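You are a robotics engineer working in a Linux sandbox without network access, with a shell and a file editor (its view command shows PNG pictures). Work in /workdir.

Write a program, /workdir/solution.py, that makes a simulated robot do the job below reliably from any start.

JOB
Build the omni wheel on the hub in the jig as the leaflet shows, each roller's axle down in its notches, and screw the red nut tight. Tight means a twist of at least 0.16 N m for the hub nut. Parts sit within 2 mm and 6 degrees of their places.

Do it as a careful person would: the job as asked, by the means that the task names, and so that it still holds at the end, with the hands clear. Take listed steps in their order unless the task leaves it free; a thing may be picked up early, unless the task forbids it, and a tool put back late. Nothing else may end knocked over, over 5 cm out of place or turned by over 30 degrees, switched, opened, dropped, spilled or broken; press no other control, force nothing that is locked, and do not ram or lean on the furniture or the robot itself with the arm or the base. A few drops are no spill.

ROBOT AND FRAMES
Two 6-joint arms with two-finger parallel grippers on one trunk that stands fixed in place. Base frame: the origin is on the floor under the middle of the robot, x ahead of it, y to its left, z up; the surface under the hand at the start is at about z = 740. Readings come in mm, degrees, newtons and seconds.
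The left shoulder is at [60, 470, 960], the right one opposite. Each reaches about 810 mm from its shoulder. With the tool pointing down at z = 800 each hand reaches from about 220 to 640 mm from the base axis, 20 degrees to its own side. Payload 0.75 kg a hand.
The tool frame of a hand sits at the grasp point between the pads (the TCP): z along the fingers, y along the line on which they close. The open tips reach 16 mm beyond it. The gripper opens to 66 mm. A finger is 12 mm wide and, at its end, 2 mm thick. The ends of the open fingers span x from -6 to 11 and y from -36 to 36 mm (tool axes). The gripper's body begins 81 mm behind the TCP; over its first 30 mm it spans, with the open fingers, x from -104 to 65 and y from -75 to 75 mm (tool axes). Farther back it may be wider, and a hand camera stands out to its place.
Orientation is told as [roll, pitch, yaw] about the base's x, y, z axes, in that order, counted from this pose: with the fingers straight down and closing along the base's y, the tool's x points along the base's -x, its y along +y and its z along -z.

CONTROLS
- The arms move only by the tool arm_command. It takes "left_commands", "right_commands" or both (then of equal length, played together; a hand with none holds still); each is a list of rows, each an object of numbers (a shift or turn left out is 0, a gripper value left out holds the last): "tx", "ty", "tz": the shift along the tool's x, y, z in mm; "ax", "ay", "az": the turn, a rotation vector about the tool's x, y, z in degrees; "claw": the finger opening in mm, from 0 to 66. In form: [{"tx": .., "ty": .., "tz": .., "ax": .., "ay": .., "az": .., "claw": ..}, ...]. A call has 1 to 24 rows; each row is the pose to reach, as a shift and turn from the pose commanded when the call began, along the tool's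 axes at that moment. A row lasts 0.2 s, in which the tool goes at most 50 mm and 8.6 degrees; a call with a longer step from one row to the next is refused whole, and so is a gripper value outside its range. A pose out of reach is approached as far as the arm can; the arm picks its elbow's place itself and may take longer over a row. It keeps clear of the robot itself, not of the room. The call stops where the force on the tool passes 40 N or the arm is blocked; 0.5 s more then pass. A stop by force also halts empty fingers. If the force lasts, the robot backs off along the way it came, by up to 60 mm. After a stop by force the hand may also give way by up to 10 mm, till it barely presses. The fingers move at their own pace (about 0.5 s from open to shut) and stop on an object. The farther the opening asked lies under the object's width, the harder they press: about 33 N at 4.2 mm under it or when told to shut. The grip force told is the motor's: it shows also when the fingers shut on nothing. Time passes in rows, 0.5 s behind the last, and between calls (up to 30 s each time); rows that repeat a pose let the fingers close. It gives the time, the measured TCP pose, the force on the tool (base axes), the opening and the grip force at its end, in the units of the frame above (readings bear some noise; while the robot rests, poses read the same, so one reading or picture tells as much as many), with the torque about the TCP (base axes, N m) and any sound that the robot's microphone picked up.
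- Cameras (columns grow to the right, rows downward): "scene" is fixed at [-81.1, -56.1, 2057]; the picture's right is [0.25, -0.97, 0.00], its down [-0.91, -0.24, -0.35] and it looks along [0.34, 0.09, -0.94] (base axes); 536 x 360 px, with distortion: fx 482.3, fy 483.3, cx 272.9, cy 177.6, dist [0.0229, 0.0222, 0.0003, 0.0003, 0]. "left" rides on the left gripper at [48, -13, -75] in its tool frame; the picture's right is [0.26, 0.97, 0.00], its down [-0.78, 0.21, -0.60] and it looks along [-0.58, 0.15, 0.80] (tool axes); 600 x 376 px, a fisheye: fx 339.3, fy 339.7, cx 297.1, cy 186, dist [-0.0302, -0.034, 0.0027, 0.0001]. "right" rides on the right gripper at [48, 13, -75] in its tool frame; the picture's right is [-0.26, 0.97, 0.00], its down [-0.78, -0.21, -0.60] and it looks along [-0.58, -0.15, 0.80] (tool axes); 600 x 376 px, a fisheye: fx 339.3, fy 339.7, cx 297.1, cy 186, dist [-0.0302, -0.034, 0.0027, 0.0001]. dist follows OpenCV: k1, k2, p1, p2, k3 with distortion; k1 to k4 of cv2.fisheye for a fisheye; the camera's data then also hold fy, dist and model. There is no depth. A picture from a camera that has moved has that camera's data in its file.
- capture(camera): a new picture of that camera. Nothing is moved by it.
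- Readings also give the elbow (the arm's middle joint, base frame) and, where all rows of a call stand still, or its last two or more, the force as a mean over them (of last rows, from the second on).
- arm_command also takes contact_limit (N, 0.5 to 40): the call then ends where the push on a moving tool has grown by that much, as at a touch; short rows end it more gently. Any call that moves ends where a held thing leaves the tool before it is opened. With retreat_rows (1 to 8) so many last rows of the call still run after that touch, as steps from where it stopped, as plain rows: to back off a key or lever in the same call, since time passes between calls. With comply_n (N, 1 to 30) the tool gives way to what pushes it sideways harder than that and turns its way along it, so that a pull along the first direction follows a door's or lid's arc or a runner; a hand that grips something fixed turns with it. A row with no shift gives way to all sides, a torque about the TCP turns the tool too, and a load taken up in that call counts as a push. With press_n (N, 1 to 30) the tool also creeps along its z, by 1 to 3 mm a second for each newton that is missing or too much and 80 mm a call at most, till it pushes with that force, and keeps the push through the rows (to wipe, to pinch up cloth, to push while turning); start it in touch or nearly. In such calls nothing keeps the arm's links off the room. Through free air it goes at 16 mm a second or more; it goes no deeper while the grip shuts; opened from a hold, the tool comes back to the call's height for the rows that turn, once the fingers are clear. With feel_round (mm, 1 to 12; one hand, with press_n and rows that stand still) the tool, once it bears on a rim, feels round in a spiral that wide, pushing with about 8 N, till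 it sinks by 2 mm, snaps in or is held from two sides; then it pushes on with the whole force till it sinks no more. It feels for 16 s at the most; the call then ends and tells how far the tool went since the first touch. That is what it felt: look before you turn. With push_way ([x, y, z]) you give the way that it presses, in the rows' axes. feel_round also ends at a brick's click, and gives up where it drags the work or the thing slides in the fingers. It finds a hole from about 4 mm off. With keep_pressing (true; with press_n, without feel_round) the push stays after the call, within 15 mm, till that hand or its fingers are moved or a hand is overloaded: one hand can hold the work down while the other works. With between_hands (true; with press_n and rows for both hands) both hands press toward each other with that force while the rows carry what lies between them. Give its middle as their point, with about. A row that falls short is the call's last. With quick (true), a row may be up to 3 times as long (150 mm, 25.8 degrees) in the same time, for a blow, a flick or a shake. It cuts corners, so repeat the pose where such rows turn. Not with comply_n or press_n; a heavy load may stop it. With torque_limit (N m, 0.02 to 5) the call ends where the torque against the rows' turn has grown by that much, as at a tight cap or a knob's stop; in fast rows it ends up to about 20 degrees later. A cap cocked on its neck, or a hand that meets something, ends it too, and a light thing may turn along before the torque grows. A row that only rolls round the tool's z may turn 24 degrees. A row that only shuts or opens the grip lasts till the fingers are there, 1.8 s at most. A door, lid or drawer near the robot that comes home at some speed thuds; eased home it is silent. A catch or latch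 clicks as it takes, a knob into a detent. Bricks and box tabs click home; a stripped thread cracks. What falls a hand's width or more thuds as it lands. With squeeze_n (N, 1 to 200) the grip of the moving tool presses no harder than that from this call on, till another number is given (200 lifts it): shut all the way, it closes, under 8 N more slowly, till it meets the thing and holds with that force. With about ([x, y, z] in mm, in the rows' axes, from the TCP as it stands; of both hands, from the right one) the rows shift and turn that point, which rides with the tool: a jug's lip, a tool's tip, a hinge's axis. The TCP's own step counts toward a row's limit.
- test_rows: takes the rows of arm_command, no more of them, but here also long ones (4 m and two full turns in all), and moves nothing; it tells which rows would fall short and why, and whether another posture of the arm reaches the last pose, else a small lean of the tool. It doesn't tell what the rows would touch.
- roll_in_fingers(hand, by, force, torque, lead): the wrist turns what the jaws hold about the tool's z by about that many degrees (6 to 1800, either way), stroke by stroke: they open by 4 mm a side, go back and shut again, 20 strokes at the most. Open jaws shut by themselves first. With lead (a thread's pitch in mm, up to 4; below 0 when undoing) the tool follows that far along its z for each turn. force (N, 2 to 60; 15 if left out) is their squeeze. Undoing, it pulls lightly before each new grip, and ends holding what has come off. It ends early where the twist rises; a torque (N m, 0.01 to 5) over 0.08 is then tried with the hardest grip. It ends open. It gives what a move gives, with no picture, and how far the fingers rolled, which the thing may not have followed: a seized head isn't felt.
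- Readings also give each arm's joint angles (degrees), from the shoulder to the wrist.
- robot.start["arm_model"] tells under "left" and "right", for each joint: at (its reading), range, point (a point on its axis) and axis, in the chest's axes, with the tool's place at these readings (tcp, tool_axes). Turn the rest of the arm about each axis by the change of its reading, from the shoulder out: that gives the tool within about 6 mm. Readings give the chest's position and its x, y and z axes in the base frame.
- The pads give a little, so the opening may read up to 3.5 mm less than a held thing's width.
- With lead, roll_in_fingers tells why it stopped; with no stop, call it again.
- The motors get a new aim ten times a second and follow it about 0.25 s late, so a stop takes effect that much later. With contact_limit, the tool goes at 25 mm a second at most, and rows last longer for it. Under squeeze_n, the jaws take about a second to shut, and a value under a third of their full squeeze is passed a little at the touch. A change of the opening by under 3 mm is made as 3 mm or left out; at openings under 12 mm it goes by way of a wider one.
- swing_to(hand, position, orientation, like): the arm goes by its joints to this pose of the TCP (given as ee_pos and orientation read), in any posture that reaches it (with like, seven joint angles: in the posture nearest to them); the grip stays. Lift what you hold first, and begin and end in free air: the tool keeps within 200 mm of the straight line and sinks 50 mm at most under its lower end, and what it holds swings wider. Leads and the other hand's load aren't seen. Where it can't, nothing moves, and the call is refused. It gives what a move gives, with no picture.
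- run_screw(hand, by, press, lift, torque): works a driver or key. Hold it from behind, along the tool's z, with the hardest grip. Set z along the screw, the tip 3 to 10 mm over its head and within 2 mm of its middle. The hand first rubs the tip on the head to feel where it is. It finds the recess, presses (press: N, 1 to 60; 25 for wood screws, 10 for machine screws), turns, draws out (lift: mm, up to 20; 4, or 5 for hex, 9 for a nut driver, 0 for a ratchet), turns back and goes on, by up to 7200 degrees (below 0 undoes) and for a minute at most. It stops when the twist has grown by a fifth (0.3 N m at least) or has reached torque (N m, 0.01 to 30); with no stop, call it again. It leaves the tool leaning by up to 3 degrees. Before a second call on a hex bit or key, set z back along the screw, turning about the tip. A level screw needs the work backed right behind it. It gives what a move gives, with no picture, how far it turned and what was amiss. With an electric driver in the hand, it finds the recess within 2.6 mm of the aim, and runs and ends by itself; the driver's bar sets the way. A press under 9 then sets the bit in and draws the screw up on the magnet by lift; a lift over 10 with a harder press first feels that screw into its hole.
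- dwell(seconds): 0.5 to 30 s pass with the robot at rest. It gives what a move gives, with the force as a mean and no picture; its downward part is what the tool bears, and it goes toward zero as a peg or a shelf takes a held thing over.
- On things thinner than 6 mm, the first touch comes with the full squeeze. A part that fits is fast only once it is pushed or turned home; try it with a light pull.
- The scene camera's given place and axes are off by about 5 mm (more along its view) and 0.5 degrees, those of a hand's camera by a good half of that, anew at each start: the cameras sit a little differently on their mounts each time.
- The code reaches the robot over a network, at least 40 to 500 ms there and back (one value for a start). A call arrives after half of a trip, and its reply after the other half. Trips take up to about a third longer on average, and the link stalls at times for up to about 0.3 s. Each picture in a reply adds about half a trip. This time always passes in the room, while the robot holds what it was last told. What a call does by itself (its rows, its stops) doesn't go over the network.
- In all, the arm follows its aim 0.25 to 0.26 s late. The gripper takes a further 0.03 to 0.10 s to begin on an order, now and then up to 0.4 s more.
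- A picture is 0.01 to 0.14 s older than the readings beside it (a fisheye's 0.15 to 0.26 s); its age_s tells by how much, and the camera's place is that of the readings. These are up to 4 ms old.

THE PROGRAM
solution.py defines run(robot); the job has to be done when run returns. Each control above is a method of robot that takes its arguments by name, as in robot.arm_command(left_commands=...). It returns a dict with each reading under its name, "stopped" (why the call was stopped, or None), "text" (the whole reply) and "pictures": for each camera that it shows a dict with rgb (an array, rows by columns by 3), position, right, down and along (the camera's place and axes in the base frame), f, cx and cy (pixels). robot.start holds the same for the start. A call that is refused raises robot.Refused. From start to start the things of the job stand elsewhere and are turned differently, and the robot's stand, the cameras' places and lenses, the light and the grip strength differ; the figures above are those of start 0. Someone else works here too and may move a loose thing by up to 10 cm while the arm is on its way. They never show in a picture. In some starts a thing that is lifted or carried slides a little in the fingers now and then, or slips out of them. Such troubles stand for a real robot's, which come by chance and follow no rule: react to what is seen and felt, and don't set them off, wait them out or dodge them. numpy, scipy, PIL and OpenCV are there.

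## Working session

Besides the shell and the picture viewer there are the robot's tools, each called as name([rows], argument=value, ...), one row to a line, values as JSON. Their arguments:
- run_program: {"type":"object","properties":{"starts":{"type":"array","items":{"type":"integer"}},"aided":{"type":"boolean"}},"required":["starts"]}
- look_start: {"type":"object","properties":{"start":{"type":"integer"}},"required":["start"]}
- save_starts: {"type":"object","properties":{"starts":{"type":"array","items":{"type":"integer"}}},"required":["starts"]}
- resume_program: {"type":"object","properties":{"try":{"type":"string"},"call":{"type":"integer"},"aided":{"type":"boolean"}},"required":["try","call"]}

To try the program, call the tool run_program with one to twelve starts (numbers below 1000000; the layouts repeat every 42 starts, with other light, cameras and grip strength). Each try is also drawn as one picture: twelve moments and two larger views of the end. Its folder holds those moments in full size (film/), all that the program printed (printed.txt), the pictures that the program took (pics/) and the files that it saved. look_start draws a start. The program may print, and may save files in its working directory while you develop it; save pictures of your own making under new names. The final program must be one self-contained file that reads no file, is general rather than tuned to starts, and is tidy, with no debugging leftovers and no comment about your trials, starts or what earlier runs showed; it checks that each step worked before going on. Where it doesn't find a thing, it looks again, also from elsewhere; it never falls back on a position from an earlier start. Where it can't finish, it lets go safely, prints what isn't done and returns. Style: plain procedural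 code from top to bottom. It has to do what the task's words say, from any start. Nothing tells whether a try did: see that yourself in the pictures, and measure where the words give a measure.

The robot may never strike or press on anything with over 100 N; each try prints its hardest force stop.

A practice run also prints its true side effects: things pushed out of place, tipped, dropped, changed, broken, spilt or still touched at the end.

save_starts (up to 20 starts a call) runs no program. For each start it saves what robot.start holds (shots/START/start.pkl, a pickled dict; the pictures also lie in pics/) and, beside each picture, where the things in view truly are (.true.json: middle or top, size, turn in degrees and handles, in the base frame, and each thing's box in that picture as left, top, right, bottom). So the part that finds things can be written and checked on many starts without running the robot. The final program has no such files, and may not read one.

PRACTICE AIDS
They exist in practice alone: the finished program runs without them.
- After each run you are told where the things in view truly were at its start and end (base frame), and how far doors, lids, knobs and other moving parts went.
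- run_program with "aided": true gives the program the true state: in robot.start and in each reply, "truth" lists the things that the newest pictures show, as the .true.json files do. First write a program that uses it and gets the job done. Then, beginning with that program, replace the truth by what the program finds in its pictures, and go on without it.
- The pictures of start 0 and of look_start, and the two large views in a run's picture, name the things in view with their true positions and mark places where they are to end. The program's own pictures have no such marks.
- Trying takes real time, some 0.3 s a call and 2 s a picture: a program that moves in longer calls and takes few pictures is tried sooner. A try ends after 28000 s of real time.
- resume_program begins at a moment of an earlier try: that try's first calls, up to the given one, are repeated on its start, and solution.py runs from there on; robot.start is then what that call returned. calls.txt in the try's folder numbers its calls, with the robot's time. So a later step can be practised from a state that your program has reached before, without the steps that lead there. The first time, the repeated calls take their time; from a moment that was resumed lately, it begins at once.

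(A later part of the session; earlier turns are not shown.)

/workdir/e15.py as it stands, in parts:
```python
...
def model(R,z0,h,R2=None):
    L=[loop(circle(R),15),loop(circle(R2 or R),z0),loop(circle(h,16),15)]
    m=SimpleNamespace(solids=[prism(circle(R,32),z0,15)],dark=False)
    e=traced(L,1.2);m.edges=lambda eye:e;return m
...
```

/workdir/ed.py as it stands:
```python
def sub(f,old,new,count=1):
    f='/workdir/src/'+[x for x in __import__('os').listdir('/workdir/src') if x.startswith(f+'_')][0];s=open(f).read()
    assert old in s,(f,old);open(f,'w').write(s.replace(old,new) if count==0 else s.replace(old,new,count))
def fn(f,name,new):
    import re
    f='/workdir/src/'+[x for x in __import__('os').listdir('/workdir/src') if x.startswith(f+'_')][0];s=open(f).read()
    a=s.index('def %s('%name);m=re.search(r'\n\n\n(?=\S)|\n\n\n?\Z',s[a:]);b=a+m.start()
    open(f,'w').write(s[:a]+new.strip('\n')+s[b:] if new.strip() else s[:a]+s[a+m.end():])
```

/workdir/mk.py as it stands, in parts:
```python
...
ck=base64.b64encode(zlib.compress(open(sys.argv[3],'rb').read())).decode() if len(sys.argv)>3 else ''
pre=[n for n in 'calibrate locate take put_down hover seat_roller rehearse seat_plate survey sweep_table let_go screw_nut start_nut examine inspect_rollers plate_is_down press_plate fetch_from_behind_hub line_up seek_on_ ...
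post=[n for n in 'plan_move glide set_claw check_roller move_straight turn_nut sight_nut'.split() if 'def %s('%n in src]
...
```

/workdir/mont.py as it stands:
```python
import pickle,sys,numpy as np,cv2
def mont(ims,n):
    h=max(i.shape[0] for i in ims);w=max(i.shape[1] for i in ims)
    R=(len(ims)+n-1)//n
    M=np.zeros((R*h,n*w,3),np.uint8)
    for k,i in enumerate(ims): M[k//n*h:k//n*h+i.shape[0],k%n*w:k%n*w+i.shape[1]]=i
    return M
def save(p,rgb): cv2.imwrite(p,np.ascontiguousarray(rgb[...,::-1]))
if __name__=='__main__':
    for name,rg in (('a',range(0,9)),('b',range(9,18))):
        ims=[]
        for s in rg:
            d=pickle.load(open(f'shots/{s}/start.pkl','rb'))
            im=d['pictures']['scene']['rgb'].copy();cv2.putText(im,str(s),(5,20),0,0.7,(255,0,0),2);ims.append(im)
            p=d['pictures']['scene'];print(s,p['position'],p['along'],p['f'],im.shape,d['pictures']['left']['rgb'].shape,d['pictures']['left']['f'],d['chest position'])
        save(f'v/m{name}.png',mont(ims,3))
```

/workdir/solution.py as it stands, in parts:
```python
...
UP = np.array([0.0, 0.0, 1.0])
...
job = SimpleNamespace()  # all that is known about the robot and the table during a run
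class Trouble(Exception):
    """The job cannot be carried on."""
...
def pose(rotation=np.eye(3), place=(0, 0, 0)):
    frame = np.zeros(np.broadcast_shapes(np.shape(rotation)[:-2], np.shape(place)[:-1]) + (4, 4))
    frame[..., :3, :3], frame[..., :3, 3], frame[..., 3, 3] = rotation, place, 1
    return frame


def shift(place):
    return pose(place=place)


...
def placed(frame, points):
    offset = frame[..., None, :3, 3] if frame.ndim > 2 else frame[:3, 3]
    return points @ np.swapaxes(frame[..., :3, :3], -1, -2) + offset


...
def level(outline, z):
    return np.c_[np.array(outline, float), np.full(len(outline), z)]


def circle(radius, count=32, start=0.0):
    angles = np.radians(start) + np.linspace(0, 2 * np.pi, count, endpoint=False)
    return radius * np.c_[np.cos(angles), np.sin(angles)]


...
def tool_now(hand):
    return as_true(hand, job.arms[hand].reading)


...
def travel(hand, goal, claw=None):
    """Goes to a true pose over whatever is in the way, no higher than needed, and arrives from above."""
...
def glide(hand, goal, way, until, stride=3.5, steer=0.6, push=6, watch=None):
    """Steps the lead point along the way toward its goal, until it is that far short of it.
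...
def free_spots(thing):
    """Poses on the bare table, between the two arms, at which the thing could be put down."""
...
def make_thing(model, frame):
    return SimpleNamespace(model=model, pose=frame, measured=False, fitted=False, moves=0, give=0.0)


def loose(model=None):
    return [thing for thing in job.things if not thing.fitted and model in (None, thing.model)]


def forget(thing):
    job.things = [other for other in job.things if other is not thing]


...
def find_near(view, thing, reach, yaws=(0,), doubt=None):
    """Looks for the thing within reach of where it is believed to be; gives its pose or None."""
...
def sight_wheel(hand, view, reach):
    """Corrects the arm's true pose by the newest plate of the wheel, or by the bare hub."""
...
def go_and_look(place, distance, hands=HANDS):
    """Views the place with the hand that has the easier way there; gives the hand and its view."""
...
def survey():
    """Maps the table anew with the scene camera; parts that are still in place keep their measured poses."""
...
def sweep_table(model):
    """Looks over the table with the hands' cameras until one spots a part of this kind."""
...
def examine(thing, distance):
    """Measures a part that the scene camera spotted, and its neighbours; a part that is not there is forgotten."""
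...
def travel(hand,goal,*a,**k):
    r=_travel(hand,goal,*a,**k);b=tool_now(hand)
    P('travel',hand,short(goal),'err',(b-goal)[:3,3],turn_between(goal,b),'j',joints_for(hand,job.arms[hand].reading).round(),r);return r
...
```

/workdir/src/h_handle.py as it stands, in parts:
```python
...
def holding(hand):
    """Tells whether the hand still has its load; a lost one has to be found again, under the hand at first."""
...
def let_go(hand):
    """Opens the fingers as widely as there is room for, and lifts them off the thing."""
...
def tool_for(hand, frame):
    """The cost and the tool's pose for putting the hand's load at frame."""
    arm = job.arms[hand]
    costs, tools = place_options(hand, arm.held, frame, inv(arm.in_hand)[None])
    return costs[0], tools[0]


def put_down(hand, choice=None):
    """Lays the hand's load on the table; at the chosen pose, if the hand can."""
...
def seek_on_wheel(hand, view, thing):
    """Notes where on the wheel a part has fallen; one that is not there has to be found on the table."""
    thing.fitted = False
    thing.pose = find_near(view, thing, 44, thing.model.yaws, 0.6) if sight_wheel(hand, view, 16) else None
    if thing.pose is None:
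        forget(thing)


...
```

```bash
cd /workdir && cat src/g_look.py src/h_handle.py
```

```text
# ------------------------------------------------------------------ looking with the hands' cameras

def make_thing(model, frame, doubts=0):
    """A thing on the table; doubts counts the reasons to try the other parts of its kind first."""
    return SimpleNamespace(model=model, pose=frame, measured=False, fitted=False, doubts=doubts, moves=0, give=0.0)


def loose(model=None):
    return [thing for thing in job.things if not thing.fitted and model in (None, thing.model)]


def forget(thing):
    job.things = [other for other in job.things if other is not thing]


def in_the_way(thing):
    """The solids of the things that may hide part of this one."""
    near = [other for other in job.things if other is not thing and other.measured
            and norm(other.pose[:3, 3] - thing.pose[:3, 3]) < 130]
    return [body for other in near for body in solids_at(other.pose, other.model.solids)]


def look(hand):
    arm = job.arms[hand]
    picture = job.robot.capture(camera=hand)["pictures"][hand]
    arm.reading = camera_pose(picture) @ inv(arm.told_mount)
    tool = tool_now(hand)
    if arm.held:
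        arm.held.pose = tool @ arm.in_hand
    return make_view(picture, tool @ arm.mount, solids_at(tool, finger_solids(arm.opening + 3 * bool(arm.held))))


def recalibrate(hand, view, change):
    """Moves the arm's true pose, with its view and its load, by a change in the base frame."""
    arm = job.arms[hand]
    tool = change @ tool_now(hand)
    arm.turn, arm.offset = change[:3, :3] @ arm.turn, tool[:3, 3] - arm.reading[:3, 3]
    view.camera, view.blockers = change @ view.camera, solids_at(change, view.blockers)
    if arm.held:
        arm.held.pose = tool @ arm.in_hand


def find_fingers(hand, view):
    """Learns how the camera really sits on the hand from where it sees the fingers."""
    arm, tool = job.arms[hand], tool_now(hand)
    view.blockers = []
    seen = search(view, finger_edges(arm.opening), [tool], grid(*[spread(7, 1)] * 3), [], (5, 5, 5, 0.2, 0.2, 0.2))
    if seen.share > 0.5:
        arm.mount = inv(seen.pose) @ view.camera
    view.camera, view.blockers = tool @ arm.mount, solids_at(tool, finger_solids(arm.opening))


def find_near(view, thing, reach, yaws=(0,), least_share=None):
    """Looks for the thing within reach of where it is believed to be; gives its pose or None."""
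    model = thing.model
    shifts = grid(spread(reach, 2), spread(reach, 2), spread(min(reach, 16), 8))
    for other in job.things:
        if other.fitted and other.model is model and other is not thing:
            shifts = shifts[norm((thing.pose[:3, 3] + shifts - other.pose[:3, 3])[:, :2], axis=1) > 17]
    if not len(shifts):
        return None
    seen = search(view, model, [turned(thing.pose, UP * yaw) for yaw in yaws], shifts, in_the_way(thing), model.doubt,
                  tries=4 if reach > 6 else 1, blur=2.0 if reach > 6 else 1.2)
    return seen.pose if seen.share > (least_share or model.least_share) and seen.count > 18 else None


def sight_wheel(hand, view, reach):
    """Corrects the arm's true pose by the newest plate of the wheel, or by the bare hub."""
    seen = find_near(view, job.top, reach) if view else None
    if seen is not None:
        recalibrate(hand, view, job.top.pose @ inv(seen))
        job.arms[hand].at_wheel = job.arms[hand].turn, job.arms[hand].offset
    return seen is not None


def measure(hand, view, thing, reach):
    """Measures a loose thing, and takes the arm's height from the surface that it lies on."""
    arm, model = job.arms[hand], thing.model
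    on_wheel = thing.pose[2, 3] > TABLE + FLANGE_TOP
    seen = find_near(view, thing, reach, (0,) if thing.measured else model.yaws, 0.55 if on_wheel else None)
    thing.measured = seen is not None and abs(arm.offset[2] + (thing.pose - seen)[2, 3] - arm.at_wheel[1][2]) < 20
    if thing.measured:
        rise = UP * (thing.pose - seen)[2, 3]
        recalibrate(hand, view, shift(rise))
        thing.pose = shift(rise) @ seen
    return thing.measured


def measure_in_hand(hand, view):
    """Measures how the hand holds its load, if that has clearly changed; tells whether the load was seen."""
    arm = job.arms[hand]
    thing, blockers = arm.held, in_the_way(arm.held)
    kept = fit(view, thing.model, thing.pose, blockers, (0.001,) * 6, (2,))
    for reach, tilts, blur in ((2, [0], 1.2), (8, spread(16, 8), 2.0)):
        seen = search(view, thing.model, thing.pose @ inv(arm.in_hand) @ shift(TIPS) @ spin("y", tilts) @ shift(-TIPS) @ arm.in_hand,
                      grid(*[spread(reach, 2)] * 3), blockers, thing.model.doubt_in_hand, tries=1 + reach // 3, blur=blur)
        if seen.share > 0.48 and seen.count > 1.1 * kept.count + 3:
            thing.pose, arm.in_hand = seen.pose, inv(tool_now(hand)) @ seen.pose
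            return True
        if kept.share > 0.35 and seen.count < 1.5 * kept.count:
            return True
    return False


def go_and_look(place, distance, hands=HANDS):
    """Views the place with the hand that has the easier way there; gives the hand and its view."""
    for extra in (0, 40, 80, 130):
        options = [(*viewpoint(hand, place, distance + extra), hand) for hand in hands]
        cost, tool, hand = min(options, key=lambda option: option[0] + job.arms[option[2]].parked)
        if cost < 12:
            use(hand)
            travel(hand, tool, 50)
            return hand, look(hand)
    return None, None


def scene_view():
    for hand in HANDS:
        park(hand)
    picture = job.robot.capture(camera="scene")["pictures"]["scene"]
    return make_view(picture, camera_pose(picture))


def far_from_hub(place):
    return norm((place - job.hub.pose[:3, 3])[:2]) > 390


def note_spots(spots, eye):
    """Adds the spotted parts that are neither known already nor part of the wheel."""
    wheel = solids_at(job.hub.pose, [prism(circle(64, 16), FLANGE_TOP, STUD_TOP)]) if job.top is not job.hub else []
    for model, place in spots:
        known = any(norm(thing.pose[:2, 3] - place[:2]) < 24 for thing in loose(model))
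        rejections = sum(norm(other - place) < 24 for other in job.rejected)
        if not known and rejections < 3 and not hidden(place[None], eye, wheel, 0)[0]:
            job.things.append(make_thing(model, shift(place), rejections + 1.5 * far_from_hub(place)))


def survey():
    """Maps the table anew with the scene camera; parts that are still in place keep their measured poses."""
    view = scene_view()
    job.area = map_table(view)
    spots = spot_parts(view, job.area)
    for thing in loose():
        if not (thing.measured and any(model is thing.model and norm(thing.pose[:2, 3] - place[:2]) < 20 for model, place in spots)):
            forget(thing)
    note_spots(spots, view.camera[:3, 3])


def sweep_table(model):
    """Looks over the table with the hands' cameras until one spots a part of this kind."""
    for step in ((60, 0), (100, 200), (100, -200), (-120, 200), (-120, -200), (-120, 0)):
        hand, view = go_and_look(np.r_[job.hub.pose[:2, 3] + step, TABLE], 170)
        if hand:
            note_spots([spot for spot in spot_parts(view, job.area) if spot[0] is model], view.camera[:3, 3])
        if loose(model):
            return


def find_hub():
    """Finds the hub with the scene camera, and learns each arm's true pose from seeing it up close."""
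    for _ in range(2):
        view = scene_view()
        job.area = map_table(view)
        for frame in spot_hubs(view, job.area):
            job.hub = job.top = make_thing(HUB, frame)
            job.hub.measured = job.hub.fitted = True
            job.things = [job.hub]
            nearer = sorted(HANDS, key=lambda hand: norm(frame[:3, 3] - SHOULDERS[hand]))
            if all(calibrate(hand) for hand in nearer):
                return
    raise Trouble("the hub was not found")


def calibrate(hand):
    hub = job.hub
    hand, view = go_and_look(hub.pose[:3, 3] + 45 * UP, 90, [hand])
    if not hand:
        return False
    find_fingers(hand, view)
    seen = find_near(view, hub, 44, np.add.outer((0, 90), spread(8, 4)).ravel())
    if seen is None:
        return False
    if abs(turn_between(hub.pose, seen)[2]) > 45:
        hub.pose = hub.pose @ spin("z", 90)
    recalibrate(hand, view, hub.pose @ inv(seen))
    hand, view = go_and_look(hub.pose[:3, 3] + 45 * UP, 60, [hand])
    return bool(hand) and sight_wheel(hand, view, 16)


def examine(thing, distance):
    """Measures a part that the scene camera spotted, and its neighbours; a part that is not there is forgotten."""
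    for arm in job.arms.values():
        arm.turn, arm.offset = arm.at_wheel
    hand, view = go_and_look(thing.pose[:3, 3], distance + 70 * far_from_hub(thing.pose[:3, 3]))
    if not (hand and measure(hand, view, thing, 30)):
        job.rejected.append(thing.pose[:3, 3])
        forget(thing)
        return False
    for other in loose():
        if not other.measured and norm(other.pose[:2, 3] - thing.pose[:2, 3]) < 95:
            seen = find_near(view, other, 22, other.model.yaws)
            if seen is not None and abs(seen[2, 3] - other.pose[2, 3]) < 5:
                other.pose, other.measured = shift(UP * (other.pose[2, 3] - seen[2, 3])) @ seen, True
    return True


def locate(model):
    """A loose part of this kind that a hand's camera has measured."""
    for attempt in range(14):
        if attempt or not any(thing.measured or thing.doubts < 1 for thing in loose(model)):
            survey()
        if not loose(model):
            sweep_table(model)
        if not loose(model):
            break
        thing = min(loose(model), key=lambda thing: thing.doubts)
        if thing.measured or examine(thing, model.viewing + 25 * (attempt % 2)):
            return thing
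    raise Trouble("no loose %s was found" % model.name)


# ------------------------------------------------------------------ taking and putting

def holding(hand):
    """Tells whether the hand still has its load; a lost one has to be found again, under the hand at first."""
    arm, thing = job.arms[hand], job.arms[hand].held
    if thing and arm.opening < 17:
        place = lead_point(hand)
        thing.pose, thing.measured = shift((*place[:2], floor_under(place) + thing.model.lift)), False
        arm.held = None
    return arm.held is not None


def backed(tool, distance):
    return tool @ shift((0, 0, -distance))


def take(thing, plan):
    """Takes the thing as planned and lifts it a little; tells whether the hand has it."""
    hand, model = plan.hand, thing.model
    arm, grasp = job.arms[hand], model.grasps[plan.grasp]
    use(hand)
    thing.pose = plan.pick @ inv(grasp)
    for attempt in range(3):
        before = thing.pose
        if not (travel(hand, backed(before @ grasp, 30 if attempt else 36), plan.opening) and measure(hand, look(hand), thing, 20)):
            return False
        if norm(turn_between(thing.pose @ grasp, plan.pick)) > 12:
            return False
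        if norm((thing.pose - before)[:3, 3]) < 4 and norm(turn_between(thing.pose, before)) < 3:
            break
    tool = thing.pose @ grasp
    glide(hand, placed(tool, TIPS), tool[:3, 2], 8, stride=6)
    if abs(glide(hand, placed(tool, TIPS), tool[:3, 2], 0.3, stride=3, steer=0.3)) < 3:
        set_claw(hand, 0, squeeze_n=12)
    if abs(arm.opening - model.widths[plan.grasp] + 1) > 4.5:
        set_claw(hand, plan.opening)
        move_straight(hand, -30 * tool[:3, 2])
        thing.measured = False
        return False
    arm.held, arm.in_hand = thing, inv(tool_now(hand)) @ thing.pose
    arm.in_hand[1, 3] = 0
    move_straight(hand, 25 * UP)
    if holding(hand):
        measure_in_hand(hand, look(hand))
    return holding(hand)


def let_go(hand):
    """Opens the fingers as widely as there is room for, and lifts them off the thing."""
    arm, tool = job.arms[hand], tool_now(hand)
    thing, openings = arm.held, arm.opening + 1 + SPARES
    thing.pose = tool @ arm.in_hand
    rooms = [clearance(tool[None], gripper_points(opening), solids_around(thing, thing.pose), 2)[0] for opening in openings]
    set_claw(hand, openings[np.argmax(rooms + 0.15 * SPARES)])
    arm.held = None
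    move_straight(hand, 32 * UP)


def tool_for(hand, frame):
    """The cost and the tool's pose for putting the hand's load at frame."""
    arm = job.arms[hand]
    costs, tools = place_options(hand, arm.held, frame, inv(arm.in_hand)[None])
    return costs[0], tools[0]


def put_down(hand, choice=None):
    """Lays the hand's load on the table; at the chosen pose, if the hand can."""
    arm, thing = job.arms[hand], job.arms[hand].held
    frame, (cost, tool) = choice, tool_for(hand, choice) if choice is not None else (np.inf, None)
    if not np.isfinite(cost):
        frame, (cost, tool) = min(((spot, tool_for(hand, spot)) for spot in free_spots(thing)),
                                  key=lambda option: option[1][0], default=(None, (np.inf, None)))
    if not np.isfinite(cost):
        raise Trouble("there is no free place for the %s" % thing.model.name)
    travel(hand, shift(UP * 18) @ tool)
    if holding(hand):
        glide(hand, frame[:3, 3], -UP, -14, stride=4, push=4)
    if holding(hand):
        let_go(hand)
        thing.pose = shift(np.r_[thing.pose[:2, 3], frame[2, 3]])
        thing.measured, thing.moves = False, thing.moves + 1


def watch_load(hand, reach=4):
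    """Takes a look at the wheel and at the load; tells whether both were seen."""
    if not holding(hand):
        return False
    view = look(hand)
    return all([sight_wheel(hand, view, reach), measure_in_hand(hand, view)])


def hover(hand, frame, height):
    """Brings the load to this height over frame, and straightens it there; tells whether it is there."""
    arm = job.arms[hand]
    axis = arm.held.model.axis
    arm.turn, arm.offset = arm.at_wheel
    for attempt in range(5):
        travel(hand, shift(UP * (height + 12 * (attempt == 0))) @ frame @ inv(arm.in_hand))
        seen = watch_load(hand, 20 if attempt == 0 else 8)
        if not arm.held:
            return False
        askew = np.degrees(norm(np.cross(arm.held.pose[:3, axis], frame[:3, axis])))
        if seen and attempt and norm((arm.held.pose - frame)[:2, 3]) < 3.5 and askew < 1.5 + 0.5 * attempt:
            return True
    return False


def line_up(hand, seat, height, play):
    """Lowers the load to this height over its seat, and steers it to within the play along the seat's x and y."""
    glide(hand, seat[:3, 3], -UP, height + 1, stride=4, steer=0.7)
    for _ in range(7):
        watch_load(hand)
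        error = placed(inv(seat), lead_point(hand))
        if not job.arms[hand].held or (abs(error[:2]) < play).all() and error[2] < height + 2.5:
            break
        nudge(hand, seat[:3, :3] @ (-0.7 * error[0], -0.7 * error[1], 0.6 * (height - error[2])))
    return holding(hand)


def seat_roller(roller, plan):
    """Lowers the roller into its pocket; tells whether its axle is then down in the notches."""
    hand, seat = plan.hand, plan.seat.pose
    for _ in range(4):
        cost, tool = tool_for(hand, seat)
        if not (np.isfinite(cost) and hover(hand, tool @ job.arms[hand].in_hand, 28) and line_up(hand, seat, 15.5, (1.6, 0.7))):
            return False
        for height in (9.5, 2):
            glide(hand, seat[:3, 3], -UP, height, stride=3, steer=0.4, push=3)
            watch_load(hand)
            radial, _, short = placed(inv(seat), lead_point(hand))
            if not holding(hand) or short > height + 3.2:
                break
        if not holding(hand):
            return False
        if short < 5.5 and abs(radial) < 2.5:
            let_go(hand)
            return check_roller(hand, look(hand), roller, seat)
        move_straight(hand, (30 - short) * UP)
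        if not holding(hand):
            return False
    return False


def roller_in_seat(view, roller, seat):
    """Tells whether the view shows the barrel in this seat, and steel, not the blue floor, in its notches."""
    roller.pose = seat
    blockers, eye, steel = in_the_way(roller), view.camera[:3, 3], []
    for side in (1, -1):
        points = placed(seat, grid([0], side * np.linspace(13, 15.7, 4), [1]))
        points = points[in_picture(view, project(view, points)) & ~hidden(points, eye, view.blockers, -1.5)
                        & ~hidden(points, eye, blockers + solids_at(seat, ROLLER.solids[1:]), 0)]
        if len(points) > 1:
            colours = sampled(view.smooth, project(view, points + spread(0.8, 0.8)[:, None, None] * seat[:3, 0])).mean(1)
            steel.append((colours[:, 0] > 0.7 * colours[:, 2]).any())
    seen = fit(view, FLANKS, seat, blockers, (1, 0.01, 0.2, 0.01, 0.01, 0.2), (4, 3, 2, 2))
    least_count, least_share = (8, 0.4) if steel else (20, 0.8)
    return all(steel) and seen.count >= least_count and seen.share > least_share and norm((seen.pose - seat)[:3, 3]) < 1.3


def seek_on_wheel(hand, view, thing):
    """Notes where on the wheel a part has fallen; one that is not there has to be found on the table."""
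    thing.fitted = False
    thing.pose = find_near(view, thing, 44, thing.model.yaws, 0.6) if sight_wheel(hand, view, 16) else None
    if thing.pose is None:
        forget(thing)


def check_roller(hand, view, roller, seat):
    """Looks, if need be from several places, whether the roller is in its seat; if not, notes where it is."""
    for distance in (45, 70, None):
        roller.fitted = sight_wheel(hand, view, 12) and roller_in_seat(view, roller, seat)
        if roller.fitted:
            return True
        if distance:
            hand, view = go_and_look(seat[:3, 3], distance)
    roller.pose = shift(UP * 6) @ seat
    seek_on_wheel(hand, view, roller)
    return False


def rehearse(plan):
    """Sights the wheel with the empty hand in the posture in which the plate will hide it."""
    use(plan.hand)
    arm = job.arms[plan.hand]
    arm.turn, arm.offset = arm.at_wheel
    rise = job.hub.pose[2, 3] + SHANK_TOP - plan.seat.pose[2, 3]
    for height, reach in ((45, 20), (12, 8)):
        travel(plan.hand, shift(UP * (rise + height)) @ plan.place, 56)
        if not sight_wheel(plan.hand, look(plan.hand), reach):
            return False
    return True


def seat_plate(plate, plan):
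    """Lowers the plate over the stud onto the square shank; tells whether it then lies flat on its seat."""
    hand, seat = plan.hand, plan.seat.pose
    arm = job.arms[hand]
    frame = plan.place @ inv(plate.model.grasps[plan.grasp])
    shank_top = job.hub.pose[2, 3] + SHANK_TOP - seat[2, 3]
    arm.turn, arm.offset = arm.at_wheel
    for attempt in range(4):
        travel(hand, shift(UP * (shank_top + 24)) @ frame @ inv(arm.in_hand))
        if not holding(hand) or not measure_in_hand(hand, look(hand)):
            return False
        if norm(turn_between(plate.pose, frame)) < 1 + 0.3 * attempt and norm((plate.pose - frame)[:2, 3]) < 3:
            break
    glide(hand, seat[:3, 3], -UP, shank_top + 0.5)
    short = glide(hand, seat[:3, 3], -UP, 0.5, steer=0, push=12)
    if not holding(hand):
        return False
    if short > shank_top - 6:
        move_straight(hand, (shank_top + 24 - short) * UP)
        return False
    let_go(hand)
    plate.pose, plate.fitted, job.top = frame, True, plate
    for _ in range(3):
        if plate_is_down(hand, plate):
            return True
        press_plate(hand, plan)
    raise Trouble("the %s sticks on the hub" % plate.model.name)


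def plate_is_down(hand, plate):
    """Measures how far the hub stands out of the plate."""
    for distance in (60, 85):
        _, view = go_and_look(job.hub.pose[:3, 3] + 45 * UP, distance, [hand])
        if sight_wheel(hand, view, 16):
            seen = search(view, HUB_TOP, [job.hub.pose], grid([0], [0], spread(10, 1)), solids_at(plate.pose, plate.model.solids),
                          (0.02, 0.02, 5, 0.01, 0.01, 0.5), tries=1, blur=1.2)
            if seen.share > 0.45 and abs((seen.pose - job.hub.pose)[2, 3]) < 1.4:
                return True
    return False


def press_plate(hand, plan):
    """Presses the plate down with the open finger tips, beside its boss."""
    travel(hand, shift(UP * 30) @ plan.place, 48)
    glide(hand, placed(plan.place, TIPS), -UP, -12, push=12)
    move_straight(hand, 32 * UP)


def bring(model, frames, seat_it):
    """Brings a part of this kind to one of the frames and seats it; gives the part."""
    for _ in range(12):
        thing = locate(model)
        plan = plan_move(thing, [make_seat(thing, frame) for frame in frames])
        if not np.isfinite(plan.cost):
            thing.doubts, thing.give = thing.doubts + 0.4, thing.give + 3
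        elif (not plan.seat or model not in (NOTCHED, STAR) or rehearse(plan)) and take(thing, plan):
            if plan.seat and seat_it(thing, plan):
                return thing
            if holding(plan.hand):
                put_down(plan.hand, None if plan.seat else plan.spot)
    raise Trouble("the %s would not go into place" % model.name)
```

```bash
cd /workdir && cat src/i_nut.py src/j_job.py
```

```text
# ------------------------------------------------------------------ the nut

PITCH = 1.5
TWIST = 0.28  # N m at which the nut counts as tight, with a good margin


def turn_nut(hand, stroke):
    """Turns the held nut along the stroke and lets go; tells whether the twist stopped it."""
    set_claw(hand, 0, squeeze_n=200)
    drops = 1 + PITCH * STROKE_STEP * np.arange(len(stroke)) / 360
    follow(hand, (shift(-drops[:, None] * UP) @ stroke)[1:], torque_limit=TWIST)
    stopped = "torque" in job.arms[hand].stopped
    set_claw(hand, 50)
    job.arms[hand].held = None
    move_straight(hand, 20 * UP)
    return stopped


def sight_nut(hand, nut, seat):
    """Measures how high the nut stands on the stud; tells whether it is there."""
    view = look(hand)
    if not sight_wheel(hand, view, 12):
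        return False
    seen = search(view, NUT, [nut.pose], grid([0], [0], spread(6, 1)), [], (0.3, 0.3, 5, 1, 1, 0.01), tries=1, blur=1.2)
    if seen.share > 0.5 and norm((seen.pose - seat)[:2, 3]) < 1.5:
        nut.pose = shift(UP * (seen.pose - seat)[2, 3]) @ seat
        return True
    return False


def start_nut(nut, plan):
    """Sets the nut on the stud and gives it a first turn; tells whether it got that far."""
    hand, seat = plan.hand, plan.seat.pose
    arm = job.arms[hand]
    stud_top = job.hub.pose[2, 3] + STUD_TOP - seat[2, 3]
    arm.turn, arm.offset = arm.at_wheel
    for _ in range(4):
        costs, (stroke,) = stroke_options(hand, shift(UP * (stud_top - 3.5)) @ seat, inv(arm.in_hand)[None])
        if not (holding(hand) and np.isfinite(costs[0])):
            return False
        if hover(hand, stroke[0] @ arm.in_hand, 16) and line_up(hand, seat, stud_top + 2, (0.8, 0.8)):
            glide(hand, seat[:3, 3], -UP, stud_top - 8, stride=1.5, steer=0.4, push=2)
            watch_load(hand)
            short = (lead_point(hand) - seat[:3, 3])[2]
            if holding(hand) and norm((arm.held.pose - seat)[:2, 3]) < 1.5 and short < stud_top - 1.5:
                nut.pose = shift(UP * short) @ seat
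                turn_nut(hand, stroke)
                return True
            move_straight(hand, 18 * UP)
    return False


def screw_nut(nut, seat):
    """Screws the nut down until the twist stops two strokes in a row; tells whether it stayed on the stud."""
    stops = 0
    for _ in range(60):
        options = {hand: stroke_options(hand, nut.pose, NUT.grasps) for hand in HANDS}
        hand = min(HANDS, key=lambda hand: options[hand][0].min() + job.arms[hand].parked)
        arm, (costs, strokes) = job.arms[hand], options[hand]
        stroke = inv(nut.pose) @ strokes[costs.argmin()]
        use(hand)
        arm.turn, arm.offset = arm.at_wheel
        for height in (18, 35, None):
            if not height:
                return False
            travel(hand, shift(UP * height) @ nut.pose @ stroke[0], 50)
            if sight_nut(hand, nut, seat):
                break
        down = (nut.pose - seat)[2, 3] < 1
        if stops >= 2 and down:
            return True
        if stops >= 5:
            break
        stroke = nut.pose @ stroke
        if abs(glide(hand, placed(stroke[0], TIPS), -UP, 0.5, stride=4)) < 3:
            stops = (stops + 1) * turn_nut(hand, stroke)
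        else:
            move_straight(hand, 20 * UP)
    raise Trouble("the nut would not screw down")


# ------------------------------------------------------------------ the job

def prepare(robot):
    job.robot, job.things, job.fixtures, job.rejected = robot, [], [], []
    job.arms = {hand: SimpleNamespace(turn=np.eye(3), offset=np.zeros(3), sway=0, parked=True, held=None) for hand in HANDS}
    note_readings(robot.start)
    for hand, arm in job.arms.items():
        arm.told_mount = arm.mount = inv(arm.reading) @ camera_pose(robot.start["pictures"][hand])
    for hand in HANDS:
        swing(hand, park_pose(hand))
    find_hub()
    survey()


def pockets(plate):
    return plate.pose @ spin("z", np.arange(0, 360, 45)) @ shift(SEAT)


def fetch_from_behind_hub(roller):
    """Moves the roller to a better place if the wheel is going to put it out of reach."""
    wheel = make_thing(NOTCHED, job.hub.pose @ shift(UP * FLANGE_TOP))
    wheel.measured = wheel.fitted = True
    for _ in range(3):
        if not (roller.measured or examine(roller, ROLLER.viewing)):
            return
        picks = {hand: grasp_options(hand, roller, roller.pose) for hand in HANDS}
        job.things.append(wheel)
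        later = min(grasp_options(hand, roller, roller.pose)[0].min() for hand in HANDS)
        hindered = later > 4 + min(costs.min() for costs, _, _ in picks.values())
        plan = hindered and plan_relay(roller, picks, [make_seat(roller, frame) for frame in pockets(wheel)])
        forget(wheel)
        if not (plan and np.isfinite(plan.cost)):
            return
        if take(roller, plan):
            put_down(plan.hand, plan.spot)
            return


def mount_notched_plate():
    for roller in loose(ROLLER):
        place = roller.pose[:3, 3]
        if norm(place - job.hub.pose[:3, 3]) < 160 and min(norm((place - SHOULDERS[hand])[:2]) for hand in HANDS) > 650:
            fetch_from_behind_hub(roller)
    bring(NOTCHED, [job.hub.pose @ shift(UP * FLANGE_TOP)], seat_plate)


def fitted_rollers():
    return [thing for thing in job.things if thing.fitted and thing.model is ROLLER]


def mount_roller():
    empty = [seat for seat in pockets(job.top) if all(norm(seat - roller.pose) > 10 for roller in fitted_rollers())]
    bring(ROLLER, empty, seat_roller)


def inspect_rollers():
    """Looks the wheel over; tells whether all eight rollers are down in their notches."""
    hand, view = go_and_look(job.top.pose[:3, 3], 85)
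    seen = sight_wheel(hand, view, 16)
    for roller in [roller for roller in fitted_rollers() if not (seen and roller_in_seat(view, roller, roller.pose))]:
        check_roller(*go_and_look(roller.pose[:3, 3], 50), roller, roller.pose)
    return len(fitted_rollers()) == 8


def mount_rollers():
    for _ in range(14):
        if len(fitted_rollers()) == 8 and inspect_rollers():
            return
        mount_roller()
    raise Trouble("the rollers would not stay in their notches")


def mount_star_plate():
    bring(STAR, [job.top.pose @ shift(UP * NOTCHED_HEIGHT)], seat_plate)


def mount_nut():
    seat = job.top.pose @ shift(UP * STAR_HEIGHT)
    for _ in range(3):
        nut = bring(NUT, [seat], start_nut)
        if screw_nut(nut, seat):
            return
        nut.pose = shift(UP * -8) @ seat
        seek_on_wheel(*go_and_look(seat[:3, 3], 70), nut)
    raise Trouble("the nut would not stay on the stud")


def clear_hands():
    """Lays down what the hands still hold and parks them."""
    for hand in HANDS:
        if holding(hand):
            put_down(hand)
        park(hand)


def run(robot):
    steps = [("the notched plate", mount_notched_plate), ("the rollers", mount_rollers),
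             ("the star plate", mount_star_plate), ("the nut", mount_nut)]
    try:
        prepare(robot)
        while steps:
            steps[0][1]()
            steps.pop(0)
        print("The wheel is built and its nut is tight.")
    except (Trouble, robot.Refused) as trouble:
        print("Stopped: %s. Not done: %s." % (trouble, ", ".join(name for name, _ in steps)))
    try:
        clear_hands()
    except (Trouble, robot.Refused) as trouble:
        print("The hands could not be cleared: %s." % trouble)
```

```bash
cd /workdir && cat t3.py && cat t6.py && cat rep.py && cat dv.py && nproc && ls shots
```

```text
from dv import *
import json
rng=np.random.default_rng(0)
def thing(m,f): return SimpleNamespace(model=m,pose=f,measured=True,moves=0)
for s in map(int,sys.argv[1:]):
    T={}
    for c in ('scene','left','right'):
        for t in json.load(open(f'shots/{s}/pics/000_{c}.true.json'))['things']: T[(t['name'],tuple(t['centre']))]=t
    job.arms={h:SimpleNamespace(turn=Rotation.from_rotvec(unit(rng.normal(size=3))*5,degrees=True).as_matrix(),offset=rng.normal(size=3)*6,held=None,parked=False) for h in HANDS}
    job.things=[];job.fixtures=[prism(oblong(900,900),540,740)]
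    for (n,c),t in T.items():
        m={'wheel hub':HUB,'notched plate':NOTCHED,'star plate':STAR,'hub nut':NUT,'rubber roller':ROLLER}.get(n)
        if m: job.things.append(thing(m,shift((c[0],c[1],c[2] if m is ROLLER else 740))@spin('z',t['yaw'])))
        if n=='parts board': job.fixtures+=solids_at(shift((c[0],c[1],740))@spin('z',t['yaw']),[prism(oblong(65,130),-20,9)])
    hub=[t for t in job.things if t.model is HUB][0];hx,hy=hub.pose[:2,3];o=f'{s} hub {hx:.0f},{hy:.0f}: ';t0=time.time()
    def room():
        R=np.minimum(np.minimum(MAP[...,0]-(hx-220),hx+185-MAP[...,0]),np.minimum(hy+370-MAP[...,1],MAP[...,1]-(hy-380)))
        for t in job.things:
            if t.pose[2,3]<765: R=np.minimum(R,norm(MAP-t.pose[:2,3],axis=2)-{'roller':14,'nut':16}.get(t.model.name,60))
        job.room=np.minimum(R,np.maximum(abs(MAP[...,0]-hx+10)-130,abs(MAP[...,1]-hy-175)-65))
    def do(t,seats):
        global o
        for k in range(3):
            room();p=plan_move(t,seats);o+=f"{p.hand[0]}{p.cost+(p.seat.urgency if p.seat else 0):.0f}"+('>' if not p.seat else ' ')+(' [%s y%.0f d%s] '%(t.pose[:3,3].round(),np.degrees(np.arctan2(t.pose[1,0],t.pose[0,0])),[round(norm((t.pose[:3,3]-SHOULDERS[h])[:2])) for h in HANDS]) if p.cost>14 else '')
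            if p.seat: t.pose=p.seat.pose;return p.seat
            t.pose=p.spot;t.moves+=1
    g=lambda m:[t for t in job.things if t.model is m]
    b=g(NOTCHED)[0];do(b,[make_seat(b,hub.pose@shift(UP*31.8))]);o+='| '
    F=[b.pose@spin('z',45*k)@shift(SEAT) for k in range(8)];R=g(ROLLER);job.things+=(ghost:=[thing(ROLLER,f) for f in F])
    seats=[make_seat(t,t.pose) for t in ghost];job.things=job.things[:-8];pk=' '.join('/'.join('%.0f'%x.options[h][0].min() for h in HANDS) for x in seats)
    for r in R:
        x=do(r,seats);seats=[y for y in seats if y is not x]
    o+='| ';b=g(STAR)[0];do(b,[make_seat(b,hub.pose@shift(UP*46.4))]);b=g(NUT)[0];do(b,[make_seat(b,hub.pose@shift(UP*62.4))])
    print(o,'  pockets',pk,f'{time.time()-t0:.0f}s',flush=True)
from dv import *
import json
def thing(m,f): return SimpleNamespace(model=m,pose=f,measured=True,moves=0)
def setup(s):
    T={}
    for c in ('scene','left','right'):
        for t in json.load(open(f'shots/{s}/pics/000_{c}.true.json'))['things']: T[(t['name'],tuple(t['centre']))]=t
    job.arms={h:SimpleNamespace(turn=np.eye(3),offset=np.zeros(3),held=None,parked=False) for h in HANDS}
    job.things=[];job.fixtures=[prism(oblong(900,900),540,740)]
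    for (n,c),t in T.items():
        m={'wheel hub':HUB,'notched plate':NOTCHED,'star plate':STAR,'hub nut':NUT,'rubber roller':ROLLER}.get(n)
        if m: job.things.append(thing(m,shift((c[0],c[1],c[2] if m is ROLLER else 740))@spin('z',t['yaw'])))
        if n=='parts board': job.fixtures+=solids_at(shift((c[0],c[1],740))@spin('z',t['yaw']),[prism(oblong(65,130),-20,9)])
g=lambda m:[t for t in job.things if t.model is m]
if __name__=='__main__':
  for s in map(int,sys.argv[1:]):
    setup(s);hub=g(HUB)[0];pl=g(NOTCHED)[0];R=g(ROLLER);keep=list(job.things);out=[]
    for r in R:
        row=[]
        for mode in range(3):
            job.things=list(keep);old=pl.pose
            if mode>=1: pl.pose=hub.pose@shift(UP*31.8)
            if mode==2: job.things=[t for t in keep if t.model is not ROLLER or t is r]
            row.append(min(grasp_options(h,r,r.pose)[0].min() for h in HANDS));pl.pose=old
        if max(row)>9: out.append(f"{r.pose[:2,3]} hub+{(r.pose-hub.pose)[:2,3]} d{min(norm((r.pose[:3,3]-SHOULDERS[h])[:2]) for h in HANDS):.0f} start/plate/alone {np.round(row)}")
    print(s,len(R),*out,sep='\n   ' if out else ' ')
# short report of dev runs
import sys,glob,re
for pat in sys.argv[1:]:
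  for r in sorted(glob.glob('runs/'+pat)):
    L=open(r+'/log.txt').read().split('\n');ev=[]
    stack=[]
    for l in L:
        m=re.match(r'\s*(\d+)\s+(\d+) ( *)(.*)',l)
        if not m: continue
        n,t,ind,s=m.groups();d=len(ind)
        w=s.split(' ')
        if w[0] in('take','seat_roller','seat_plate','start_nut','screw_nut','hover','examine','rehearse','plate_is_down','inspect_rollers','line_up','calibrate'): stack=[x for x in stack if x[0]<d]+[(d,w[0])]
        if s=='-> False':
            k=[x for x in stack if x[0]==d]
            ev.append('%s:%s-F'%(n,k[-1][1] if k else '?'))
        if w[0] in('put_down','press_plate','sweep_table','fetch_from_behind_hub','seek_on_wheel'): ev.append('%s:%s'%(n,w[0][:10]))
        if w[0]=='!!' and 'torque grew' not in s: ev.append('%s:!!%s'%(n,re.sub(r'arm_command |stopped in row \d+ \(\w+ hand\): |; the commanded pose is now the measured one','',s[3:])[:60]))
        m=re.match(r'glide .* 2 -> ([-\d.]+)',s)
        if m and float(m[1])>4: ev.append('%s:short%s'%(n,m[1]))
        if w[0]=='check_roller' and s.endswith('False'): ev.append(n+':check-F')
        if w[0]=='sight_nut' and s.endswith('False'): ev.append(n+':sightnut-F')
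        if w[0]=='===': ev.append('|'+w[2])
    print(r[5:],' '.join(ev), 'strokes',sum('turn_nut' in l for l in L))
# development helpers
import pickle,glob,cv2,numpy as np,sys,time
from mont import mont,save
np.set_printoptions(suppress=True,linewidth=200,precision=2)
exec(''.join(open(f).read() for f in sorted(glob.glob('/workdir/src/[a-y]_*.py'))))
def draw(view,model,frame,blockers=(),f=2,im=None,col=(255,0,0),g=.6):
    if im is None: im=cv2.resize(((view.rgb/255.)**g*255).astype(np.uint8),None,fx=f,fy=f,interpolation=cv2.INTER_CUBIC)
    for u in visible_edges(view,model,frame,list(blockers))[1]: cv2.circle(im,tuple(np.round(((u+.5)*f-.5)*8).astype(int)),7,col,-1,cv2.LINE_AA,3)
    return im
def crop(im,view,P,f,r):
    u=(project(view,np.array(P,float))*f).astype(int);im=np.pad(im,((999,999),(999,999),(0,0)));return im[u[1]-r+999:u[1]+r+999,u[0]-r+999:u[0]+r+999]
def drawsolids(im,view,solids,f,col=(0,255,0)):
    for _,c in solids:
        P=np.vstack([np.linspace(a,b,6) for a in c[:12] for b in c[:12]]);cv2.polylines(im,[cv2.convexHull((project(view,P)*f).astype(np.int32))],True,col,1)
MODELS={m.name:m for m in (HUB,NOTCHED,STAR,NUT,ROLLER)}
CAPS={}
def load(run):
    run=glob.glob('/workdir/runs/'+run)[0]
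    L=pickle.load(open(run+'/log.pkl','rb'));CAPS[run]=L[2];return (run,*L)
def getview(run,F,fits):
    n,c=F['pic']
    pics=sorted((p for p in glob.glob(run+'/pics/*.png') if '/000_' not in p),key=lambda p:int(p.split('/')[-1].split('_')[0]))
    caps=sorted(CAPS[run]);p=pics[len(pics)-len(caps)+caps.index(n)]
    lens=dict(F['lens'],rgb=cv2.imread(p)[...,::-1].copy());return make_view(lens,F['camera'],F['vb'])
def show(specs,f=4,r=200,n=3,g=.6,model=None):
    ims=[]
    for run,k in specs:
        run,fits,_,_=load(run);Fs=[F for F in fits if F['pic'][0]==k and F['model'] in MODELS]
        v=getview(run,Fs[0],fits);im=None
        for F in Fs:
            v.camera=F['camera'];v.blockers=F['vb'];im=draw(v,MODELS[F['model']],F['pose'],F['blockers'],f,im,g=g,col=(255,0,0) if F['model']=='roller' else (0,255,0))
        im=crop(im,v,F['pose'][:3,3],f,r).copy() if r else im
        cv2.putText(im,run[-10:]+' #%d'%k,(5,15),0,.5,(255,255,0),1);ims.append(im)
    save('v/a.png',mont(ims,n))
def replay(run):
    """yields (n,hand,aim,reading,kw,reply)"""
    run,f,moves,t=load(run);aims={};out=[]
    for n,k,kw,r in moves:
        h=kw.get('hand') or ('left' if 'left_commands' in kw else 'right')
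        rd=pose(Rotation.from_euler('xyz',r[h+'_orientation'],degrees=True).as_matrix()@FINGERS_DOWN,r[h+'_ee_pos'])
        if k=='swing_to': aims[h]=pose(Rotation.from_euler('xyz',kw['orientation'],degrees=True).as_matrix()@FINGERS_DOWN,kw['position'])
        elif k=='arm_command' and h in aims:
            w=kw[h+'_commands'][-1];aims[h]=aims[h]@pose(Rotation.from_rotvec([w['ax'],w['ay'],w['az']],degrees=True).as_matrix(),[w['tx'],w['ty'],w['tz']])
        if h in aims: out.append((n,h,aims[h],rd,kw,r))
    return out
def table(run,a,b):
    last=None
    for n,h,aim,rd,kw,r in replay(run):
        if a<=n<=b:
            ja,jr=joints_for(h,aim),joints_for(h,rd)
            if last: print(n,len(kw.get(h+'_commands',[])),'dAim',(aim-last[0])[:3,3].round(1),'dRd',(rd-last[1])[:3,3].round(1),'dja',(ja-last[2])[[0,1,2,4]],'djr',(jr-last[3])[[0,1,2,4]],'off',(jr-ja)[[0,1,2,4]],'Fz',r[h+'_force'][2])
            else: print(h,jr)
            last=aim,rd,ja,jr
2
0
1
10
11
12
13
14
15
16
17
18
19
2
20
21
22
23
24
25
26
27
28
29
3
30
31
4
5
6
7
8
9
```

```bash
cd /workdir && cat ed.py && cat > /tmp/p1.py <<'EOF'
exec(open('/workdir/ed.py').read())
# move seek_on_wheel to the looking section, add search_wheel
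s=open('src/h_handle.py').read()
a=s.index('def seek_on_wheel'); b=s.index('def check_roller')
open('src/h_handle.py','w').write(s[:a]+s[b:])
sub('g','def locate(model):','''def seek_on_wheel(hand, view, thing):
    """Notes where on the wheel a part has fallen, to take it first; one that is not there is forgotten."""
    thing.fitted, thing.doubts = False, -1
    thing.pose = find_near(view, thing, 44, thing.model.yaws, 0.6) if sight_wheel(hand, view, 16) else None
    thing.measured = thing.pose is not None
    if not thing.measured:
        forget(thing)
    return thing.measured


def search_wheel(model):
    """Looks over the wheel for a loose part of this kind; gives the part or None."""
    for place in placed(job.top.pose, level(circle(35, 3), 10 + model.lift)) if job.top is not job.hub else ():
        hand, view = go_and_look(place, 70)
        job.things.append(make_thing(model, shift(place)))
        if seek_on_wheel(hand, view, job.things[-1]):
            return job.things[-1]
    return None


def locate(model):''')
fn('g','locate','''def locate(model):
    """A loose part of this kind that a hand's camera has measured."""
    for attempt in range(14):
        if attempt or not any(thing.measured or thing.doubts < 1 for thing in loose(model)):
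            survey()
        if not loose(model):
            sweep_table(model)
        thing = min(loose(model), key=lambda thing: thing.doubts, default=None)
        if thing and (thing.measured or examine(thing, model.viewing + 25 * (attempt % 2))):
            return thing
        fallen = (not thing or norm((thing.pose - job.hub.pose)[:2, 3]) < 80) and search_wheel(model)
        if fallen:
            return fallen
        if not thing:
            break
    raise Trouble("no loose %s was found" % model.name)
''')
sub('h','''    arm.held, arm.in_hand = thing, inv(tool_now(hand)) @ thing.pose
''','''    arm.held, arm.in_hand, arm.source = thing, inv(tool_now(hand)) @ thing.pose, thing.pose
''')
fn('h','put_down','''def put_down(hand, choice=None):
    """Lays the hand's load on the table: at the chosen pose, else at a free spot, else where it was taken."""
    arm, thing = job.arms[hand], job.arms[hand].held
    frame, (cost, tool) = choice, tool_for(hand, choice) if choice is not None else (np.inf, None)
    if not np.isfinite(cost):
        frame, (cost, tool) = min(((spot, tool_for(hand, spot)) for spot in free_spots(thing)),
                                  key=lambda option: option[1][0], default=(None, (np.inf, None)))
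    if not np.isfinite(cost):
        frame, tool = arm.source, arm.source @ inv(arm.in_hand)
    travel(hand, shift(UP * 18) @ tool)
    if holding(hand):
        glide(hand, frame[:3, 3], -UP, -14, stride=4, push=4)
    if holding(hand):
        let_go(hand)
        thing.pose = shift(np.r_[thing.pose[:2, 3], frame[2, 3]])
        thing.measured, thing.moves = False, thing.moves + 1
''')
sub('j','''    except (Trouble, robot.Refused) as trouble:
        print("The hands could not be cleared: %s." % trouble)''','''    except robot.Refused as refusal:
        print("The hands could not be cleared: %s." % refusal)''')
EOF
python3 /tmp/p1.py && sed -i 's/line_up seek_on_wheel/line_up seek_on_wheel search_wheel/' mk.py && sed -i 's/def thing(m,f): .*/def thing(m,f):\n    t=make_thing(m,f);t.measured=True;return t/' t3.py t6.py && python3 mk.py 0 13 && python3 -c "import ast;ast.parse(open('solution.py').read())" && (timeout 500 python3 t3.py 1 5 6 9 13 & timeout 500 python3 t3.py 16 17 19 20 27; wait)
```

```text
def sub(f,old,new,count=1):
    f='/workdir/src/'+[x for x in __import__('os').listdir('/workdir/src') if x.startswith(f+'_')][0];s=open(f).read()
    assert old in s,(f,old);open(f,'w').write(s.replace(old,new) if count==0 else s.replace(old,new,count))
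def fn(f,name,new):
    import re
    f='/workdir/src/'+[x for x in __import__('os').listdir('/workdir/src') if x.startswith(f+'_')][0];s=open(f).read()
    a=s.index('def %s('%name);m=re.search(r'\n\n\n(?=\S)|\n\n\n?\Z',s[a:]);b=a+m.start()
    open(f,'w').write(s[:a]+new.strip('\n')+s[b:] if new.strip() else s[:a]+s[a+m.end():])
16 hub 490,-70: r3 | r0 linf  [[609.  -4. 752.] y-26 d[725, 720]] r10 l3 l2 r0 r1 l7 | r1 l13    pockets inf/0 inf/0 inf/2 3/9 2/2 1/0 2/0 4/0 9s
1 hub 490,-20: r5 | l1 l7 l1 r1 l4 l12 l0>r0 l3>r2 | r2 r7    pockets 10/0 inf/1 10/6 2/inf 1/7 1/1 1/0 2/0 17s
17 hub 490,-20: r4 | r0 r0 l1 linf  [[567.  -5. 752.] y157 d[695, 688]] l1 r0 l4 l2>r5 | r1 l11    pockets 16/0 inf/1 10/3 2/13 1/4 1/1 1/0 3/0 14s
19 hub 390,-20: r2 | l0 r1 l0 l0 r1 l0 l3 l5 | r0 r2    pockets 2/0 5/0 1/0 0/1 0/0 0/0 0/0 0/0 4s
5 hub 490,-20: r4 | r0 r0 l5 r0 l1 r7 l4 l4>r1 | r1 r6    pockets 16/0 inf/1 10/3 2/13 1/4 1/1 1/0 3/0 10s
20 hub 490,-20: r4 | l1 l5 l3>r0 r8 r2 l1 r7 l0>r0 | r2 r6    pockets 10/0 inf/1 9/4 2/inf 1/5 1/1 1/0 2/0 14s
6 hub 490,130: l3 | l1>l1 l0 l0 l0 l2 l0 l8>l0 l0 | r1>l0 l2    pockets 0/4 1/8 0/inf 0/inf 0/inf 0/18 0/5 0/3 19s
27 hub 540,30: l8 | l1 l1 l1 linf  [[662.  76. 752.] y-14 d[719, 813]] l12 l9>r1 l3 r7 | r6 l8    pockets 7/2 inf/4 10/inf 2/inf 1/inf 0/4 1/2 2/1 13s
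9 hub 490,-20: r4 | r0 linf  [[636.  30. 752.] y-84 d[725, 763]] l0>r0 l1 r2 l16> [[621.   3. 752.] y24 d[730, 734]] l1 l3 l12 | r2 r6    pockets 10/0 inf/1 9/4 2/inf 1/5 1/1 1/0 2/0 17s
13 hub 540,80: r4>l4 | l0 r4>l0 l7 l0 l1 l11 l1 linf  [[644.  54. 752.] y166 d[717, 785]] | r1>l1 l5    pockets 2/3 11/8 5/inf 1/inf 0/inf 0/10 0/4 1/3 18s
```

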